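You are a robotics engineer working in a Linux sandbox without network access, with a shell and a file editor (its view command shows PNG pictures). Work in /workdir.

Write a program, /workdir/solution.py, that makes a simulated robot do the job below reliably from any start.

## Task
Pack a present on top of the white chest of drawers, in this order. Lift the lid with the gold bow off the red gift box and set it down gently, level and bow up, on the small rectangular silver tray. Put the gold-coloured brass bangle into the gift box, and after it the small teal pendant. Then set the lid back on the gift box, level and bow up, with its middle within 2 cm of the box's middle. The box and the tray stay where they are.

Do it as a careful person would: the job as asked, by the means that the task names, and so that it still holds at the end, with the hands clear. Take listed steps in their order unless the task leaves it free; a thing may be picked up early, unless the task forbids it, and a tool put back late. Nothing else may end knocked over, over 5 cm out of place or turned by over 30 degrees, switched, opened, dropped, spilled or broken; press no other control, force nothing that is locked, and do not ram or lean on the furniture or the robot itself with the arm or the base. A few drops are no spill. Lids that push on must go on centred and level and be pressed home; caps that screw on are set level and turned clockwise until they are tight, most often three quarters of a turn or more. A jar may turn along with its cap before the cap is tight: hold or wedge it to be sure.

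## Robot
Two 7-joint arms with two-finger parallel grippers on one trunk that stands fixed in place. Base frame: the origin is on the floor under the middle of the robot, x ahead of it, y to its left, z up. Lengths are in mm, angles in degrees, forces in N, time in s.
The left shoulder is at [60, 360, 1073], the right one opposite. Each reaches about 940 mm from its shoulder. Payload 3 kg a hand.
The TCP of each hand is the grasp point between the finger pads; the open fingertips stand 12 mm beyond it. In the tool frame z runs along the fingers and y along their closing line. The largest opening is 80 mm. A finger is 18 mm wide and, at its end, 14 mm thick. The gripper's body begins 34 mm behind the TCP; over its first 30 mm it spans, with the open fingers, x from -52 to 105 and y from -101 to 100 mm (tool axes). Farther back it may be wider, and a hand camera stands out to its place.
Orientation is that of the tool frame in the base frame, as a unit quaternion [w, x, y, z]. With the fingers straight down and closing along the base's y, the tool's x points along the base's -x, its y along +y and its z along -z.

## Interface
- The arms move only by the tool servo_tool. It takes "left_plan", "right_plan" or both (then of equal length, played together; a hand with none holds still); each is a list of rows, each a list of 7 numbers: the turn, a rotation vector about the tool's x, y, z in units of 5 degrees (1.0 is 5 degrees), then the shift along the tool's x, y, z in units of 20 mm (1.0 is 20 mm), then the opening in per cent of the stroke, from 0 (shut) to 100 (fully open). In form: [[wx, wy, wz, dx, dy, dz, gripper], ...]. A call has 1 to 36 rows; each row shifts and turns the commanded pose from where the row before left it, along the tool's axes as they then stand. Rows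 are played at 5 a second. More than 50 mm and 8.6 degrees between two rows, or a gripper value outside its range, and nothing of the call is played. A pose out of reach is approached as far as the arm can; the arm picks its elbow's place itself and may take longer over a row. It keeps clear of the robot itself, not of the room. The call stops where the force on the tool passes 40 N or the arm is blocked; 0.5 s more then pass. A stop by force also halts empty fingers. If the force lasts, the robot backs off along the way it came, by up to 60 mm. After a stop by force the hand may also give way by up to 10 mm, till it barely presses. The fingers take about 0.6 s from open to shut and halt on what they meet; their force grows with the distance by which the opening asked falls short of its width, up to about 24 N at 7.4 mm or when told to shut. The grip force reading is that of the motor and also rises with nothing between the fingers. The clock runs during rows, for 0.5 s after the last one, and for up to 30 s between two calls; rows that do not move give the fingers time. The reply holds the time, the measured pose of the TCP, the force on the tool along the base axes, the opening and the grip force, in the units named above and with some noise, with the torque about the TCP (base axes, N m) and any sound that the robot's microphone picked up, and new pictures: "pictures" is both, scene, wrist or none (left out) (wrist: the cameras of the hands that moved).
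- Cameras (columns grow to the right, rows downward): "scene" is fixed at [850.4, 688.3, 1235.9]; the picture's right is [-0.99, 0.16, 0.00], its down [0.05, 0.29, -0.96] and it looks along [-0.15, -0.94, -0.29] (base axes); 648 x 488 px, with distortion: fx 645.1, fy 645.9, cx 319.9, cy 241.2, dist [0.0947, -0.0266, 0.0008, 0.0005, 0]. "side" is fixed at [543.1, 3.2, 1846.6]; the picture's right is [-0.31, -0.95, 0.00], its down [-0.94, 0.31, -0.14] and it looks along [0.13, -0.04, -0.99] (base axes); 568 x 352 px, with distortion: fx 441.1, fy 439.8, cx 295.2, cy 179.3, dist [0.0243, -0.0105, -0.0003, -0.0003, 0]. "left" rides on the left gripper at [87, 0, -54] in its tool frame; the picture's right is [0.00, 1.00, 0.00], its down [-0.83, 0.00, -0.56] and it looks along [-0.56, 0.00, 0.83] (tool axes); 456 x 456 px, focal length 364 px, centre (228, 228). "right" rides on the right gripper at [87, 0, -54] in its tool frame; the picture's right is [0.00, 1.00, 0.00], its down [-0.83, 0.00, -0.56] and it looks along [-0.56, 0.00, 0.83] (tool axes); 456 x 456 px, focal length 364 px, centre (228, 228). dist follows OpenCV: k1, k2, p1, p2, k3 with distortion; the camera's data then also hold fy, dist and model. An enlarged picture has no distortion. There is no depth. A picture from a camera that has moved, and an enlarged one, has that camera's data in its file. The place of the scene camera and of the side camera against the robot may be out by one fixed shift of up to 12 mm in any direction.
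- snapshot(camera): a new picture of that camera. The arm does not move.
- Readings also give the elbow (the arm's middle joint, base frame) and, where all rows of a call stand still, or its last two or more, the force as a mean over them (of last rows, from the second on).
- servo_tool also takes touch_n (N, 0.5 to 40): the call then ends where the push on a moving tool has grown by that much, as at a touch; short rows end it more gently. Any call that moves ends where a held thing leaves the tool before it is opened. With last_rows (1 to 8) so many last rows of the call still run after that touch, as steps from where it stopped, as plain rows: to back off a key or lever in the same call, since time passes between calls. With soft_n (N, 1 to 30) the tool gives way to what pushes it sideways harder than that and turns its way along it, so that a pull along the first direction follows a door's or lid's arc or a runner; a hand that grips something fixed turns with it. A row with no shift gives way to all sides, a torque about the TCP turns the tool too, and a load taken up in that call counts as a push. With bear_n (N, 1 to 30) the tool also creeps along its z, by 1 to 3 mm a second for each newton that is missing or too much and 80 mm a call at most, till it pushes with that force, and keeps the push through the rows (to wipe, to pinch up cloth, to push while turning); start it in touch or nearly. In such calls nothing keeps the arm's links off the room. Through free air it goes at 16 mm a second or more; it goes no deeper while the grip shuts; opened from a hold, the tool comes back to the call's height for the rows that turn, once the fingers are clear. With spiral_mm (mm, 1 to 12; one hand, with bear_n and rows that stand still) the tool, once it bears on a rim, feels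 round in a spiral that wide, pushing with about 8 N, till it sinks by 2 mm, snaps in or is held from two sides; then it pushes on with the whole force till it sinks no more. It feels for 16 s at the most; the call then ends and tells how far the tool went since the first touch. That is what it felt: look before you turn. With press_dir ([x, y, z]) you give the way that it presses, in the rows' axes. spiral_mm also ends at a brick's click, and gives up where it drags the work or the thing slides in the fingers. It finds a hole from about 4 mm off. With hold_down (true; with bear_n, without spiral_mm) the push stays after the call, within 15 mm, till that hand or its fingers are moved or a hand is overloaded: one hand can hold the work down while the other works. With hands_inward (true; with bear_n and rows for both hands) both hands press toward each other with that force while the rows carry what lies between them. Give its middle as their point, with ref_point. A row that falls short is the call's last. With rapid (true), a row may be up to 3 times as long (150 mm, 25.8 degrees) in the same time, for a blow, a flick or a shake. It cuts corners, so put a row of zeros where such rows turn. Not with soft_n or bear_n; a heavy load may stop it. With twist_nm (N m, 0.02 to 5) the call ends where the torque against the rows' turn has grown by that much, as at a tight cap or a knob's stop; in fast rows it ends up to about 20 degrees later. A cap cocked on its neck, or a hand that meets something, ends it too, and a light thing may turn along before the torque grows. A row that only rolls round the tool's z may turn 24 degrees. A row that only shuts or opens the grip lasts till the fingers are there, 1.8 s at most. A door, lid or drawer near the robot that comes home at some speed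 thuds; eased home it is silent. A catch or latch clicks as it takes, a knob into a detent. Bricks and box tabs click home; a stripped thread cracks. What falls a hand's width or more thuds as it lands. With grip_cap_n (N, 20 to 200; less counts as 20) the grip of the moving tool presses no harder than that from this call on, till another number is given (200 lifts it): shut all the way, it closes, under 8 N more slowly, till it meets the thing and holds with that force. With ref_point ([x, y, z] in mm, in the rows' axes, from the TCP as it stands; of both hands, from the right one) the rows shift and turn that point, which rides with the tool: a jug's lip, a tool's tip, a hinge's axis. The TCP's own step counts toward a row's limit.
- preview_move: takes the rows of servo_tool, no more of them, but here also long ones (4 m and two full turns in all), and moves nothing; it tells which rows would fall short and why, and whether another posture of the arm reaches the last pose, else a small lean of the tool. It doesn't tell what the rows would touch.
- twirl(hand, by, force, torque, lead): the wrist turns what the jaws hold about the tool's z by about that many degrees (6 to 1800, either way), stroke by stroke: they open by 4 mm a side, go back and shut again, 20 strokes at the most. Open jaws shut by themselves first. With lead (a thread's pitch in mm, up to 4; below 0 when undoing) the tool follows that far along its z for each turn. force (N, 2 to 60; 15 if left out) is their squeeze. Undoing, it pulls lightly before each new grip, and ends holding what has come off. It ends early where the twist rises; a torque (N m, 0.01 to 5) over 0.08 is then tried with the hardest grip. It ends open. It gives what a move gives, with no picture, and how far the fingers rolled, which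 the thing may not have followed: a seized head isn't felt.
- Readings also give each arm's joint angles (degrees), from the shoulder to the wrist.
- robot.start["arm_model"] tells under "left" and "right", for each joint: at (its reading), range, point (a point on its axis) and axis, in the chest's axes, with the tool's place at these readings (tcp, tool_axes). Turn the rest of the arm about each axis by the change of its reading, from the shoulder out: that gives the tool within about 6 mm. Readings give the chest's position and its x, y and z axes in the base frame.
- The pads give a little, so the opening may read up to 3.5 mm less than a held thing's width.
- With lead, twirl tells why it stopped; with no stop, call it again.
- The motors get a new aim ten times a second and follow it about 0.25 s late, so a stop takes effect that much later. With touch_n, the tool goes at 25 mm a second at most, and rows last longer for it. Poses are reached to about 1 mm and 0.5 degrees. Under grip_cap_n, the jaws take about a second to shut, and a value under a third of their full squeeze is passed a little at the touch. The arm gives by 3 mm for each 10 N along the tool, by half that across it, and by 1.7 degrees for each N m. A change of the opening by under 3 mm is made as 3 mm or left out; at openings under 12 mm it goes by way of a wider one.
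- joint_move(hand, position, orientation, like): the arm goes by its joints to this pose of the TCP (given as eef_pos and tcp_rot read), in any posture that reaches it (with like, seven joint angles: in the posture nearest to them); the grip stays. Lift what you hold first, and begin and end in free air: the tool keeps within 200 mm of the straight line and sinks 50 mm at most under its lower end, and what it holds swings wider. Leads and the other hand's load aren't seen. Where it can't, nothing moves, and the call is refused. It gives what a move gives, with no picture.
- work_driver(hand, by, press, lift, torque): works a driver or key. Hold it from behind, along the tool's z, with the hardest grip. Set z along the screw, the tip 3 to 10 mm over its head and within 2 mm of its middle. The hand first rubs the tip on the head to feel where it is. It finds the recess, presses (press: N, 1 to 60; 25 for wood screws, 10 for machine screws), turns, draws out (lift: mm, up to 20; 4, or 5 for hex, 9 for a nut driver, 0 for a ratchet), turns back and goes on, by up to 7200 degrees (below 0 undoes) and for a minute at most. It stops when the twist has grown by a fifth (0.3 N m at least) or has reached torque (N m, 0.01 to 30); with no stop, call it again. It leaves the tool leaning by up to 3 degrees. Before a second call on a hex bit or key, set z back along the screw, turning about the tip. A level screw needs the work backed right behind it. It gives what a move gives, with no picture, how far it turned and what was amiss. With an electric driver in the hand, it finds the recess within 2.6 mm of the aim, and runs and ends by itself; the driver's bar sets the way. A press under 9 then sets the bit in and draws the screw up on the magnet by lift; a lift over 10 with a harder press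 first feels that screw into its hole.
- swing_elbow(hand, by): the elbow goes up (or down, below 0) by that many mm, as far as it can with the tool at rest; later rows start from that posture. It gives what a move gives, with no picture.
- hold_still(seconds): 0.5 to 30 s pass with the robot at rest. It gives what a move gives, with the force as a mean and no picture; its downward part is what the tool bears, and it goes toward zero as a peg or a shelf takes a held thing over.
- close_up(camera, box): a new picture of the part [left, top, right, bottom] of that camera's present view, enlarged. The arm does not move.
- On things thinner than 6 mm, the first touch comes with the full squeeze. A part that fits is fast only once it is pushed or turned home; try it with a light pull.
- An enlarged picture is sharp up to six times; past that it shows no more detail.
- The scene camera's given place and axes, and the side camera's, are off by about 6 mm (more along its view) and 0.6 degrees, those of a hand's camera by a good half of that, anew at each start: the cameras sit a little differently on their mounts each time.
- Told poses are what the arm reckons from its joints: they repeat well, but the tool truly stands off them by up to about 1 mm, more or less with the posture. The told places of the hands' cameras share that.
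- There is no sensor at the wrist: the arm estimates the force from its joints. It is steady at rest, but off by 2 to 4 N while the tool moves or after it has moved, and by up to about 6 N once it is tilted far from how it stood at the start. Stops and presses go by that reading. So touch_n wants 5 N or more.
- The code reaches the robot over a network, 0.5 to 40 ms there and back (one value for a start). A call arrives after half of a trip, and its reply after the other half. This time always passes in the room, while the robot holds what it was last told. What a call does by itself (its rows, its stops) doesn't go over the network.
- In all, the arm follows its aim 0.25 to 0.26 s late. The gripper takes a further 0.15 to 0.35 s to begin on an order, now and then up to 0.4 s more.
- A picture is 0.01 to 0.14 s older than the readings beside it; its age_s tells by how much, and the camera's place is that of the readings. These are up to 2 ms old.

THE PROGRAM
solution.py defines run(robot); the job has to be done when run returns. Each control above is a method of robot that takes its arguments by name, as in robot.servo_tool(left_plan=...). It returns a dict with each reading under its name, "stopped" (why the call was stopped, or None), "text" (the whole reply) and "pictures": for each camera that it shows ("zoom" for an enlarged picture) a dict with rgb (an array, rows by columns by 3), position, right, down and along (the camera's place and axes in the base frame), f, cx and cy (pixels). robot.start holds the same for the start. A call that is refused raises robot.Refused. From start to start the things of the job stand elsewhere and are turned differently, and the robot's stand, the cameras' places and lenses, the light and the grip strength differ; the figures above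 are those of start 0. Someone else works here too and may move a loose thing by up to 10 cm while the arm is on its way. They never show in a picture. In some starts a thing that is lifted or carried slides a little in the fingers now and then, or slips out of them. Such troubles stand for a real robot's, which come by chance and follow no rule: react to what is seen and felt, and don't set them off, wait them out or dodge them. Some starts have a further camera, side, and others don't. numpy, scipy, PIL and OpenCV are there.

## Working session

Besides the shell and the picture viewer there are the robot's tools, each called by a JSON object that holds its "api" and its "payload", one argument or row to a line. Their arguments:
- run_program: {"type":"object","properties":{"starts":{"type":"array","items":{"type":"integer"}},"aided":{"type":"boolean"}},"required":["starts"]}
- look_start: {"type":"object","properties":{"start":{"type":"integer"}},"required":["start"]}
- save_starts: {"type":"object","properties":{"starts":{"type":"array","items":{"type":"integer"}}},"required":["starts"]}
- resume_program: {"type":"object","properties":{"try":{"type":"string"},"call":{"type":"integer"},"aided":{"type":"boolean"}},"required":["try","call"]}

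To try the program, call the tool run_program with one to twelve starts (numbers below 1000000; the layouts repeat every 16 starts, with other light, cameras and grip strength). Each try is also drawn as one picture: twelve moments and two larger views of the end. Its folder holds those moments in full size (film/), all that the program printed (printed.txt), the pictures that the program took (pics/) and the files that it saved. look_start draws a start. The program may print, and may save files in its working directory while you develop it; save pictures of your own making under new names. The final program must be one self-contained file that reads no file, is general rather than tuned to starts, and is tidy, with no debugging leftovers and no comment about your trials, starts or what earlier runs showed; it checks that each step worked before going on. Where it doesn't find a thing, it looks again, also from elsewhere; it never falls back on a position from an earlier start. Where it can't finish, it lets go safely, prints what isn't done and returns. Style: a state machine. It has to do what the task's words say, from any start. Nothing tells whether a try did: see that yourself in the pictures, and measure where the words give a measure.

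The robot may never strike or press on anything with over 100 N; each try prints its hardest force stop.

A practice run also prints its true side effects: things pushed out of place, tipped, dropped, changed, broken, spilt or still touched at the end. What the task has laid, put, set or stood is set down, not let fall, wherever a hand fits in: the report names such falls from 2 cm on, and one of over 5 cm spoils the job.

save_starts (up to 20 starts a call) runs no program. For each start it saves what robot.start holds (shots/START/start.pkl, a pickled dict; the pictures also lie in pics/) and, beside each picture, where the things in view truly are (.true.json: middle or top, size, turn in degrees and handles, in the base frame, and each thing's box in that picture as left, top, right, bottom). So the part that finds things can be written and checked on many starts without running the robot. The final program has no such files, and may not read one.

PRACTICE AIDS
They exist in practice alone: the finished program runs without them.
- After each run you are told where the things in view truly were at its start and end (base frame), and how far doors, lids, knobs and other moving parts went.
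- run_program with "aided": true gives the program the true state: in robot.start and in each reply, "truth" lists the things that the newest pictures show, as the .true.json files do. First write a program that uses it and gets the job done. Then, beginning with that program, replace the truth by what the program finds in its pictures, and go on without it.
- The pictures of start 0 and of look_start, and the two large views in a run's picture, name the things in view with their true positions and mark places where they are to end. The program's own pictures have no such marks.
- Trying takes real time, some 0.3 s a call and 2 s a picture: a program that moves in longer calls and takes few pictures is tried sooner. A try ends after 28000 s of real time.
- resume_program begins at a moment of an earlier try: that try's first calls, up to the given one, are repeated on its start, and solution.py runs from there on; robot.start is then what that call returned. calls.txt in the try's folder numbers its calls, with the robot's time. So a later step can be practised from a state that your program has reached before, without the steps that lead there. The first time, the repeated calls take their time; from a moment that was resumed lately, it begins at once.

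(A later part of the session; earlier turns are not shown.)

```bash
cd /workdir && ls && wc -l src/*.py && cat src/e_room.py
```

```text
__pycache__
bias.py
build.sh
dev.py
dry.py
dump.py
e1.py
e2.py
e3.py
e4.py
e5.py
e6.py
ed.py
ev.py
grid.py
lib0.py
lidtab.py
mkbox.py
mont.py
pic.py
pics
probe1.py
probe2.py
probe3.py
probe4.py
probe5.py
rec.py
rec_jam.py
rec_jam2.py
rec_nest.py
rec_spot.py
replay.py
runs
shots
solution.py
src
st.sh
start0
t1.py
t10.py
t11.py
t12.py
t13.py
t14.py
t15.py
t16.py
t17.py
t18.py
t19.py
t2.py
t20.py
t21.py
t22.py
t23.py
t24.py
t25.py
t26.py
t27.py
t28.py
t29.py
t3.py
t30.py
t31.py
t32.py
t33.py
t34.py
t4.py
t5.py
t6.py
t7.py
t8.py
t9.py
tall.py
tb.py
tb2.py
tr.sh
v
  123 src/a_head.py
  478 src/b_see.py
  108 src/c_arm.py
   78 src/d_hand.py
  171 src/e_room.py
  278 src/f_plan.py
  457 src/g_job.py
 1693 total


# ---------------------------------------------------------------- the room

def find_top(views):
    """The x of the top's front edge and the y of its middle, from where its white ends."""
    total = sum(view.plan((view.light - view.mask["thing"]).clip(0, 1) * view.free, TOP) for view in views)
    seen = sum(view.plan(view.free, TOP) for view in views)
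    white = np.ma.masked_where(seen < 0.5, total / np.maximum(seen, 0.5))
    ahead = (white[4:] - white[:-4])[:120, np.abs(PLAN_Y) < 320].filled(0).mean(1)
    row = 2 + int(np.argmax(ahead))
    across = (white[:, 4:] - white[:, :-4])[row + 4:row + 60].filled(0).mean(0)
    width = int(TOP_WIDTH / CELL)
    across = ndimage.uniform_filter1d(across, 5)
    column = 2 + int(np.argmax(across[:-width] - across[width:]))
    return float(PLAN_X[row]), float(PLAN_Y[column] + TOP_WIDTH / 2)


def silhouettes(view, front, known):
    """The convex outlines of what stands in a view behind the front edge, but for the known bodies."""
    mask = ((view.mask["thing"] * view.free) > 0.5).astype(np.uint8)
    blank(mask, view.project(corners((front - 150, front), (-700, 700), (TOP,))), 4)
    for points in known:
        blank(mask, view.project(points), 5)
    filled = np.zeros_like(mask)
    for contour in cv2.findContours(mask, cv2.RETR_EXTERNAL, cv2.CHAIN_APPROX_SIMPLE)[0]:
        cv2.fillConvexPoly(filled, cv2.convexHull(contour), 1)
    return filled


def clutter_heights(views, allowed, known):
    """For each cell of the plan, how high something stands there, leaving out the known bodies.

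    A column rises while no view sees the white top through it. A wide thing would so seem tall: it is
    cut off well over the height at which it makes up most of its outline in the views.
    """
    filled = [silhouettes(view, PLAN_X[allowed.any(1)][0], known) for view in views]
    free = [(view.free > 0.9).astype(np.uint8) for view in views]
    left = [mask & seen for mask, seen in zip(filled, free)]
    column, heights, rise = allowed > 0, np.zeros(allowed.shape), 4.0
    levels, gains = np.arange(0.0, 200.0, rise), []
    for z in TOP + levels:
        seen = np.array([view.plan(mask, z) for view, mask in zip(views, free)])
        full = np.array([view.plan(mask, z) for view, mask in zip(views, filled)])
        column &= np.all(full >= seen, 0) & (np.any(seen, 0) | (z > TOP))
        solid = cv2.morphologyEx(column.astype(np.uint8), cv2.MORPH_OPEN, band(0, 8).astype(np.uint8))
        if z == TOP:
            labels, count = ndimage.label(solid)
        heights += rise * solid
        gain = sum(view.plan(mask, z) & solid for view, mask in zip(views, left))
        gains.append(ndimage.sum(gain, labels, np.arange(count + 1)))
        for view, mask in zip(views, left):
            mask &= 1 - cv2.warpPerspective(solid, view.plan_to_picture(z), mask.shape[::-1])
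    explained = np.cumsum(gains[1:], 0)
    enough = levels[1 + np.argmax(explained >= 0.6 * explained[-1], 0)]
    wide = np.bincount(labels.ravel()) * CELL ** 2 > 4000
    return np.minimum(heights, np.where(wide, 2 * enough + 4, np.inf)[labels])


def block(half_x, half_y, low, high):
    """Points that fill a cuboid."""
    return corners(*(np.linspace(a, b, int((b - a) / 5) + 2)
                     for a, b in ((-half_x, half_x), (-half_y, half_y), (low, high))))


BODIES = {
    "lid": np.vstack([block(LID_HALF, LID_HALF, 0, LID_HEIGHT),
                      block(LID_HALF, 9, LID_HEIGHT, KNOT_TOP) @ turn(UP * LOOP_TURN).T]),
    "box": block(BOX_HALF, BOX_HALF, 0, BOX_HEIGHT),
    "tray": block(*TRAY_HALF, 0, TRAY_HEIGHT),
    "bangle": np.vstack([circle(RING_OUTSIDE, z) for z in (0, RING_HEIGHT / 2, RING_HEIGHT)]),
    "pendant": np.vstack([circle(DISC_RADIUS, 0, 16), circle(DISC_RADIUS, DISC_HEIGHT, 16), EYE]),
}
SYMMETRY = {"lid": 90.0, "box": 90.0, "tray": 180.0, "bangle": 0.1, "pendant": 360.0}


class Scene:
    """What is known of the top: where it is, the poses of the things, and the clutter on it."""

    def __init__(self, views):
        self.front, self.middle = find_top(views)
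        self.on_top = np.outer((PLAN_X > self.front) & (PLAN_X < self.front + TOP_DEPTH),
                               np.abs(PLAN_Y - self.middle) < TOP_WIDTH / 2).astype(np.float32)
        self.poses, self.face_down = {}, False
        self.clutter = np.zeros((0, 3))

    def map_clutter(self, views):
        heights = clutter_heights(views, self.on_top, [pose(BODIES[name]) for name, pose in self.poses.items()])
        rows, columns, levels = np.nonzero(heights[::2, ::2, None] >= np.arange(4.0, 204.0, 4.0))
        self.clutter = np.column_stack([PLAN_X[2 * rows], PLAN_Y[2 * columns], TOP + 4.0 * (levels + 1)])

    def note_obstacle(self, place):
        """Notes something that was felt under this place, as clutter that may be as big as the box."""
        self.clutter = np.vstack([self.clutter, block(55, 55, TOP, min(place[2], TOP + BOX_HEIGHT)) + [*place[:2], 0]])

    def with_pose(self, name, pose):
        other = copy(self)
        other.poses = {**self.poses, name: pose}
        return other

    def rest(self, name, place):
        """The height at which a thing lies level at a place."""
        def over(other, half):
            pose = self.poses.get(other)
            return other != name and pose is not None and np.all(np.abs(pose.inverse()(place)[:2]) < half)

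        if name == "lid":
            return TOP + (LID_SEAT if over("box", 15) else TRAY_HEIGHT if over("tray", 30) else 0)
        if name == "box":
            return TOP
        if over("lid", LID_HALF):
            return self.poses["lid"].p[2] + LID_HEIGHT
        return TOP + (BOX_FLOOR if over("box", BOX_INSIDE) or over("tray", TRAY_HALF) else 0)

    def locate(self, name, views, radius=np.inf):
        """Looks for a thing in the views, within radius of where it was, and notes its pose. Gives that or None."""
        old = self.poses.get(name)
        allowed = self.on_top
        if old is not None:
            allowed = allowed * (np.hypot(PLAN_X[:, None] - old.p[0], PLAN_Y - old.p[1]) < radius)
        if not allowed.any():
            return None
        if name == "tray":
            pose = find_tray(views, allowed)
        else:
            pose = find_thing(name, views, allowed, lambda place: self.rest(name, place), old)
        if name == "pendant":
            self.face_down = pose is None
        if name == "pendant" and self.face_down:
            if "lid" in self.poses:
                views = [view.without(self.poses["lid"](BODIES["lid"])) for view in views]
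            pose = find_thing("pendant's back", views, allowed, lambda place: self.rest(name, place))
        if pose is not None:
            period, last = SYMMETRY[name], old.yaw if old else 0.0
            pose = pose @ level(0, 0, 0, period * round(wrap(last - pose.yaw) / period))
            pose = self.poses[name] = turned_to_fit(name, pose, views)
        return pose

    def locate_box(self, views, radius=np.inf):
        """Looks for the open box; what is packed in it moves along, and is looked for as well."""
        before = self.poses["box"]
        packed = [name for name in ("bangle", "pendant") if self.holds("box", name)]
        pose = self.locate("box", views, radius)
        for name in packed if pose else ():
            self.poses[name] = self.poses[name].moved(pose.p - before.p)
            self.locate(name, views, 25)
        return pose

    def holds(self, target, name):
        """Whether a thing, as last seen, is where it belongs on or in its target."""
        if name not in self.poses or target not in self.poses:
            return False
        pose, off = self.poses[name], apart(self.poses[name].p, self.poses[target].p)
        height = pose.p[2] - TOP
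        if target == "tray":
            return off < 18 and pose.tilt < 7 and abs(height - TRAY_HEIGHT) < 6
        if name == "lid":
            return off < 10 and pose.tilt < 4 and height < LID_SEAT + 6
        if name == "bangle":
            return off < 12 and pose.tilt < 15 and height < BOX_FLOOR + 9
        return off < BOX_INSIDE and height < BOX_HEIGHT - 8

    def is_hidden(self, name):
        """Whether a thing, as last seen, is packed in the box or is the tray with the lid over it."""
        if name == "tray" and "tray" in self.poses and "lid" in self.poses:
            return np.all(np.abs(self.poses["tray"].inverse()(self.poses["lid"].p)[:2]) < np.add(TRAY_HALF, LID_HALF))
        return name != "lid" and self.holds("box", name)

    def tree(self, without):
        bodies = [pose(BODIES[name]) for name, pose in self.poses.items() if name not in without]
        return cKDTree(np.vstack([self.clutter, *bodies, np.zeros((1, 3))]), balanced_tree=False)
```

```bash
cd /workdir && cat src/g_job.py
```

```text
# ---------------------------------------------------------------- the job

STEPS = (("lid", "tray"), ("bangle", "box"), ("pendant", "box"), ("lid", "box"))
STEP_NAMES = ("the lid onto the tray", "the bangle into the box", "the pendant into the box", "the lid onto the box")
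MOST_TRIES, MOST_MISSES, MOST_STATES = 14, 4, 350


def parked(hand):
    return Pose([560, SIDE[hand.name] * 450, TOP + 290], leaning(0, 35))


def survey_poses(hand):
    return [Pose([650, SIDE[hand.name] * y, TOP + 385], leaning(0, 45)) for y in (450, 260, 70)]


class Packer:
    """The state machine. Each state is a method that gives the next state, or None at the end."""

    def __init__(self, robot):
        self.robot = robot
        self.hands = [Hand(robot, name) for name in HANDS]
        self.hand = None        # the hand that is out over the top
        self.scene = None
        self.step = self.tries = self.searches = self.misses = 0
        self.plan = None
        self.held = None        # the pose of the thing in the hand, in the tool's frame
        self.gripped = None     # that pose as the fingers shut
        self.taken_from = None

    @property
    def name(self):
        return STEPS[self.step][0]

    @property
    def target(self):
        return STEPS[self.step][1]

    def run(self):
        state = self.unfold
        for _ in range(MOST_STATES):
            try:
                state = state()
            except (Setback, self.robot.Refused) as why:
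                print("Setback:", why)
                state = self.recover
            if state is None:
                return
        self.give_up()

    # ------------------------------------------------------------ states

    def unfold(self):
        """Turns both cameras to the far side, outward round, and finds where they truly sit."""
        for hand in self.hands:
            side = SIDE[hand.name]
            hand.move(Pose([580, side * 300, TOP + 320], leaning(90 * side, 0)))
            hand.move(Pose([600, side * 380, TOP + 340], leaning(0, 15)))
            hand.easy_posture = hand.joints
        return self.survey

    def survey(self):
        """Pictures the whole top from above and finds the things and the clutter on it."""
        self.use(None)
        views = []
        for hand in self.hands:
            own = []
            hand.set_fingers(STROKE)
            for pose in survey_poses(hand):
                hand.move(pose)
                own.append(hand.look())
            hand.move(parked(hand))
            if self.scene is None:
                hand.mount = calibrate([hand.first_view, *own])
            views += own
        scene = self.scene = self.scene or Scene(views)
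        if "box" in scene.poses and not scene.holds("box", "lid"):
            scene.locate_box(views)
        for name in ("lid", "tray", "bangle", "pendant"):
            if not scene.is_hidden(name) and not scene.locate(name, views):
                scene.poses.pop(name, None)
        self.note_closed_box()
        scene.map_clutter(views)
        return self.choose

    def choose(self):
        """Picks the step that is due, and a hand and grip for it."""
        scene, step = self.scene, self.due_step()
        if step == len(STEPS):
            return self.finish
        if step != self.step:
            self.step, self.tries, self.searches = step, 0, 0
        self.tries += 1
        if self.tries > MOST_TRIES:
            return self.give_up
        if self.name not in scene.poses or self.target not in scene.poses:
            return self.search
        plan = best_transfer(scene, self.hands, self.name, self.target, self.hand)
        if self.name == "bangle" and (plan is None or plan.score < 6):
            plan = best_drag(scene, self.hands, plan.score + 8 if plan else -np.inf) or plan
        self.plan = plan or best_relay(scene, self.hands, self.name, self.target)
        if self.plan is None:
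            print("No clear way to take the", self.name)
            self.tries += 3
            return self.survey
        return self.approach

    def approach(self):
        """Looks at the thing from near by, and again from right over it."""
        self.use(self.plan.hand)
        self.hand.set_fingers(self.plan.opening)
        for close in (False, True):
            before = self.scene.poses[self.name]
            tool = before @ self.plan.grip
            if close:
                self.travel(tool.moved(UP * (lift_at(self.scene, before.p) if self.plan.shift is None else HOOK_LIFT)))
            else:
                self.travel_to_best(vantages(tool, 45, 55))
            closed = self.scene.holds("box", "lid")
            pose = self.scene.locate(self.name, [self.hand.look()], 140)
            if pose is None:
                return self.search
            if close and apart(pose.p, before.p) < 5 and abs(pose.tilt - before.tilt) > 4:
                # From right over it, too much of the thing is hidden to tell its tilt.
                pose = self.scene.poses[self.name] = before
            if closed and self.step == 0:
                self.scene.poses["box"] = level(*pose.p[:2], TOP, pose.yaw)
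            if apart(pose.p, before.p) > 12 or np.linalg.norm(turn_of(pose.R @ before.R.T)) > 16:
                return self.choose
        if not self.plan_is_clear():
            return self.choose
        return self.grasp if self.plan.shift is None else self.draw_nearer

    def draw_nearer(self):
        """Hooks a fingertip into the bangle and slides it to where it can be gripped."""
        self.reach_down()
        self.hand.move(self.hand.pose.moved(self.plan.shift), SLOW)
        self.hand.move(self.hand.pose.moved(-3 * self.plan.shift / np.linalg.norm(self.plan.shift)), SLOW)
        self.scene.poses["bangle"] = self.scene.poses["bangle"].moved(self.plan.shift)
        self.hand.rise(HOOK_LIFT)
        return self.choose

    def grasp(self):
        """Grips the thing."""
        hand, pose, grip = self.hand, self.scene.poses[self.name], GRIPS[self.name]
        self.reach_down()
        hand.set_fingers(grip.squeeze)
        if not -4 < hand.opening - grip.width < (10 if self.name == "pendant" else 5):
            hand.set_fingers(grip.entry)
            raise Setback(f"the fingers missed the {self.name}")
        lies_free = pose.p[2] - TOP < TRAY_HEIGHT + 3 and pose.tilt < 3 and not at_box(self.scene, pose.p)
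        self.taken_from, self.misses = pose if lies_free else None, 0
        self.held = self.gripped = hand.pose.inverse() @ pose
        return self.free_lid if self.lid_is_over_box() and pose.tilt > 5 and self.tries < 8 else self.pick_up

    def free_lid(self):
        """A cocked lid may be jammed on the box and would take it along: presses it home, to grip it anew.
        One that does not give lies on the box's rim and can be lifted as it is."""
        hand, box = self.hand, self.scene.poses["box"]
        yaw = (hand.pose @ self.held).yaw
        seat = level(*box.p[:2], TOP + LID_SEAT, yaw + wrap(box.yaw - yaw, 90)) @ self.held.inverse()
        hand.press(seat)
        if hand.pose.p[2] - seat.p[2] > 8:
            return self.pick_up
        self.let_go()
        return self.check

    def pick_up(self):
        """Lifts the thing just clear, a lid after turning it level, and looks whether it came along."""
        hand, pose, from_box = self.hand, self.hand.pose @ self.held, self.lid_is_over_box()
        if self.name == "lid" and pose.tilt > 3:
            sag = LID_HALF * np.sin(np.radians(pose.tilt))
            hand.move(level(*(pose.p + UP * sag), pose.yaw) @ self.held.inverse(), SLOW)
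        hand.rise(lift_at(self.scene, (hand.pose @ self.held).p))
        if not self.still_held(hand.look()):
            return self.recover
        return self.leave_box if from_box else self.carry

    def leave_box(self):
        """Draws the lid back a little, to see that the box has stayed behind."""
        hand, over = self.hand, self.hand.pose
        self.travel_to_best(vantages(over, 35, CARRY_HEIGHT - (over @ self.held).p[2]))
        view = hand.look()
        if not self.still_held(view):
            return self.recover
        view = view.without((hand.pose @ self.held)(BODIES["lid"]))
        if self.tries >= 8 or not box_is_gone(self.scene.poses["box"], view):
            return self.carry
        print("The box has come along with the lid")
        self.tries += 1
        hand.move(over, SLOW)
        return self.free_lid

    def carry(self):
        """Brings the thing to just short of its target, and looks at both."""
        place, before = self.placement(), self.scene.poses[self.target]
        if place is None:
            self.taken_from = None
        if place is None or self.misses > MOST_MISSES:
            return self.set_aside
        back = {"lid": 95, "bangle": 80, "pendant": 60}[self.name]
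        self.travel_to_best(vantages(place.tool, back, CARRY_HEIGHT - (place.tool @ self.held).p[2]))
        view = self.hand.look()
        if not self.still_held(view):
            return self.recover
        if np.linalg.norm(self.held.p - self.gripped.p) > 8 and self.target == "box" and self.tries < 4:
            print("The", self.name, "has slid in the fingers")
            return self.set_aside
        view = view.without((self.hand.pose @ self.held)(BODIES[self.name]))
        if self.target == "tray":
            return self.set_aside if self.tries < 4 and tray_is_gone(before, view) else self.set_down
        pose = self.scene.locate_box([view], 140)
        if pose is None:
            return self.set_aside
        return self.carry if apart(pose.p, before.p) > 15 else self.set_down

    def set_down(self):
        """Lowers the thing onto its seat, and lets go only if it got there."""
        hand = self.hand
        for close in (False, True):
            place = self.placement()
            if place is None:
                return self.set_aside
            over = place.tool.moved(UP * lift_at(self.scene, (place.tool @ self.held).p))
            if close:
                hand.move(over, SLOW)
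            else:
                self.travel(over, touched_at(self.target))
                if not self.still_held(hand.look()):
                    return self.recover
        *via, seat = nesting(place.tool, self.held) if self.misses and self.step == 3 else [place.tool]
        touched = hand.lower(seat, 0.0 if self.name == "pendant" else FEEL, via)
        if hand.pose.p[2] - seat.p[2] > {"lid": 5.0, "bangle": 16.0, "pendant": 12.0}[self.name]:
            raise Setback(f"the {self.name} stopped short of its seat")
        if self.target == "tray" and not touched and self.tries < 4:
            return self.set_aside
        self.let_go()
        return self.check

    def check(self):
        """Looks whether the thing lies where it was put."""
        self.travel_to_best(vantages(self.hand.pose, 45, 20))
        view = self.hand.look()
        if self.name != "lid":
            self.scene.locate_box([view], 30)
        return self.choose if self.scene.locate(self.name, [view], 140) else self.search

    def set_aside(self):
        """Frees the hand, so as to look at everything anew and take another grip."""
        self.put_down()
        return self.survey

    def recover(self):
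        """After a setback: gets clear, and goes on with the thing in the hand or looks for it."""
        self.tries += 1
        if self.scene is None or self.tries > MOST_TRIES + 4:
            return self.give_up
        if self.hand is None:
            return self.survey
        hand = self.hand
        if self.held is not None and self.still_held(hand.look()):
            hand.rise(float(np.clip(CARRY_HEIGHT - (hand.pose @ self.held).p[2], 0, self.lift())))
            self.misses += 1
            return self.carry
        if self.held is not None:
            print("Lost the", self.name)
            last = hand.pose @ self.held
            self.scene.poses[self.name] = level(*last.p[:2], TOP, last.yaw)
            self.held = None
            hand.set_fingers(GRIPS[self.name].entry)
        hand.rise(float(np.clip(TOP + 90 - hand.pose.p[2], 0, self.lift())))
        return self.survey if self.searches else self.search

    def search(self):
        """Looks for a missing thing: where it was, then from above, then closely all over the top."""
        scene = self.scene
        name = self.name if self.target in scene.poses or self.name not in scene.poses else self.target
        self.searches += 1
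        if name in scene.poses and self.peer(name, scene.poses[name].p):
            self.searches = 0
            return self.choose
        if self.searches == 1:
            return self.survey
        places = [scene.poses[other].p for other in ("box", "tray") if other in scene.poses]
        places += [np.array([scene.front + x, scene.middle + y, TOP])
                   for y in (0, -170, 170, -340, 340) for x in (90, 230, 370)]
        scene.poses.pop(name, None)
        if any(self.peer(name, place) for place in places):
            self.searches = 0
            self.note_closed_box()
            return self.choose
        print("Can't find the", name)
        return self.give_up

    def finish(self):
        self.use(None)
        print("The present is packed.")

    def give_up(self):
        """Sets down what is held, withdraws and tells what is left."""
        for action in (self.put_down, self.let_go, lambda: self.use(None)):
            try:
                action()
            except (Setback, self.robot.Refused) as why:
                print("Setback:", why)
        print("Not done:", "; ".join(STEP_NAMES[self.step:]))

    # ------------------------------------------------------------ what the states share

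    def due_step(self):
        """The first step whose result is not there. The lid's stay on the tray counts once it was seen."""
        holds = self.scene.holds
        if self.step == 0 and not holds("tray", "lid"):
            return 0
        due = next((k for k in (1, 2, 3) if not holds(STEPS[k][1], STEPS[k][0])), len(STEPS))
        return 0 if due < 3 and holds("box", "lid") else due

    def note_closed_box(self):
        """At the outset the box is hidden under its lid."""
        poses = self.scene.poses
        if "box" not in poses and "lid" in poses:
            poses["box"] = level(*poses["lid"].p[:2], TOP, poses["lid"].yaw)
            poses["lid"] = poses["box"].moved(UP * LID_SEAT)

    def use(self, hand):
        """Parks the hand that is out, unless it is the one wanted."""
        if self.hand not in (None, hand):
            out = Pose([640, SIDE[self.hand.name] * 260, TOP + 230], leaning(0, 35))
            self.travel(out if self.route(out) else Pose(out.p, self.hand.pose.R))
            back, self.hand = self.hand, None
            back.move(parked(back))
            back.unwind()
        self.hand = hand

    def space(self, touched=()):
        return Space(self.scene, self.hand.opening, touched, self.held and (self.name, self.held))

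    def route(self, goal, touched=()):
        return self.space(touched).route(self.hand.arm, self.hand.joints, self.hand.pose, goal)

    def travel(self, goal, touched=()):
        way = self.route(goal, touched)
        if way is None:
            raise Setback("no clear way")
        for pose in way:
            self.hand.move(pose, FAST if self.held is None else CAREFUL)

    def travel_to_best(self, options):
        station = self.space().best(self.hand.arm, self.hand.joints, options)
        if station is None:
            raise Setback("no clear place to look from")
        self.travel(station.tool)

    def peer(self, name, place):
        """Looks closely at a place with the hand that gets there best. Tells whether the thing showed."""
        space, stations = Space(self.scene, STROKE), []
        for hand in self.hands:
            bearing = heading_of(place - hand.arm.shoulder)
            options = [(Pose([*place[:2], TOP + height] - back * toward(heading), leaning(heading, lean)),
                        0.2 * (110 - height) + 0.2 * abs(back - 40) - 8 * (hand is self.hand))
                       for heading, lean, height, back
                       in product((bearing, bearing - 25), (30, 40), (110, 90), (40, 90))]
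            stations.append((space.best(hand.arm, hand.joints, options), hand))
        station, hand = max(stations, key=lambda item: item[0].score if item[0] else -np.inf)
        if station is None:
            return False
        self.use(hand)
        self.travel(station.tool)
        hand.set_fingers(STROKE)
        return self.scene.locate(name, [hand.look()]) is not None

    def plan_is_clear(self):
        """Whether the rest of the plan is clear in the posture that the arm has come to."""
        hand, tool = self.hand, self.scene.poses[self.name] @ self.plan.grip
        way = [hand.pose, tool] if self.plan.shift is None else [hand.pose, tool, tool.moved(self.plan.shift)]
        return self.space(beneath(self.scene, self.name)).along(hand.arm, hand.joints, way, TIGHT - 2) >= TIGHT - 2

    def reach_down(self):
        """Lowers the fingers to the planned grip. For the flat pendant they feel for the surface under it."""
        hand, tool = self.hand, self.scene.poses[self.name] @ self.plan.grip
        hand.move(tool.at_height(hand.pose.p[2]), SLOW)
        touched = hand.lower(tool, FEEL if self.name == "pendant" else 0.0)
        if hand.pose.p[2] - tool.p[2] > 2.5:
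            raise Setback(f"the fingers met something over the {self.name}")
        if touched:
            hand.rise(DISC_GRIP)

    def lid_is_over_box(self):
        return self.name == "lid" and apart((self.hand.pose @ self.held).p, self.scene.poses["box"].p) < 15

    def still_held(self, view):
        """Whether the thing shows in the fingers; notes how it sits there now."""
        hand = self.hand
        if abs(hand.opening - hand.asked) < 4:
            return False
        edges, spread = bangle_edges, (4, 4, 4, 4, 4, 5)
        if self.name == "lid":
            edges, view = held_lid_edges, view.without(self.scene.poses["box"](BOX_SHAPE))
        elif self.name == "pendant":
            edges, spread = pendant_back_edges if self.scene.face_down else pendant_edges, (4, 4, 1, 0.02, 0.02, 0.02)
        expected = hand.pose @ self.held
        pose, share, _ = max((fit_thing(edges, expected, [view], spread, reaches) for reaches in (NEAR, USUAL)),
                             key=lambda fit: fit[1])
        if share < 0.75:
            wide = fit_thing(edges, pose, [view], 2.5 * np.array(spread), FAR)
            pose, share, _ = max((pose, share, 0), wide, key=lambda fit: fit[1])
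        if share > 0.35:
            self.held = hand.pose.inverse() @ pose
        return True

    def lift(self):
        return lift_at(self.scene, [*self.hand.pose.p[:2], TOP + BOX_FLOOR])

    def placement(self):
        return best_place(self.scene, self.hand.arm, self.hand.joints, self.name, self.held, self.target)

    def put_down(self):
        """Sets the held thing down where it came from or on a free spot, or else right where it is.
        If it meets something on the way down, another spot is tried."""
        if self.held is None:
            return
        hand, lift = self.hand, CARRY_HEIGHT - TOP
        for spots_left in (3, 2, 1, 0):
            options = seats(self.scene, self.name, "top") + ([(self.taken_from, -20)] if self.taken_from else [])
            station = self.space(["tray"]).best(hand.arm, hand.joints,
                                                [(seat @ self.held.inverse(), cost) for seat, cost in options], lift)
            if station:
                self.travel(station.tool.moved(UP * lift), ["tray"])
            goal = station.tool if station else hand.pose.moved(UP * (TOP - (hand.pose @ self.held).p[2]))
            hand.lower(goal)
            if hand.pose.p[2] - goal.p[2] < 15 or not spots_left:
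                break
            self.scene.note_obstacle((hand.pose @ self.held).p)
            self.taken_from = None
            hand.rise(max(lift - (hand.pose.p[2] - goal.p[2]), 5))
        self.let_go()

    def let_go(self):
        """Frees the thing and lifts the fingers off it. So as not to hook the bangle, they narrow over the pendant."""
        if self.held is None:
            return
        hand, pose = self.hand, self.hand.pose @ self.held
        self.scene.poses[self.name], self.held = pose, None
        if self.name == "pendant" and at_box(self.scene, pose.p):
            hand.set_fingers(hand.opening + 5)
            hand.rise(3.0)
            hand.set_fingers(15.0)
            if hand.opening > 19:
                hand.set_fingers(hand.opening + 5)
        else:
            hand.set_fingers(GRIPS[self.name].entry)
        hand.rise(lift_at(self.scene, pose.p))


def run(robot):
    Packer(robot).run()
```

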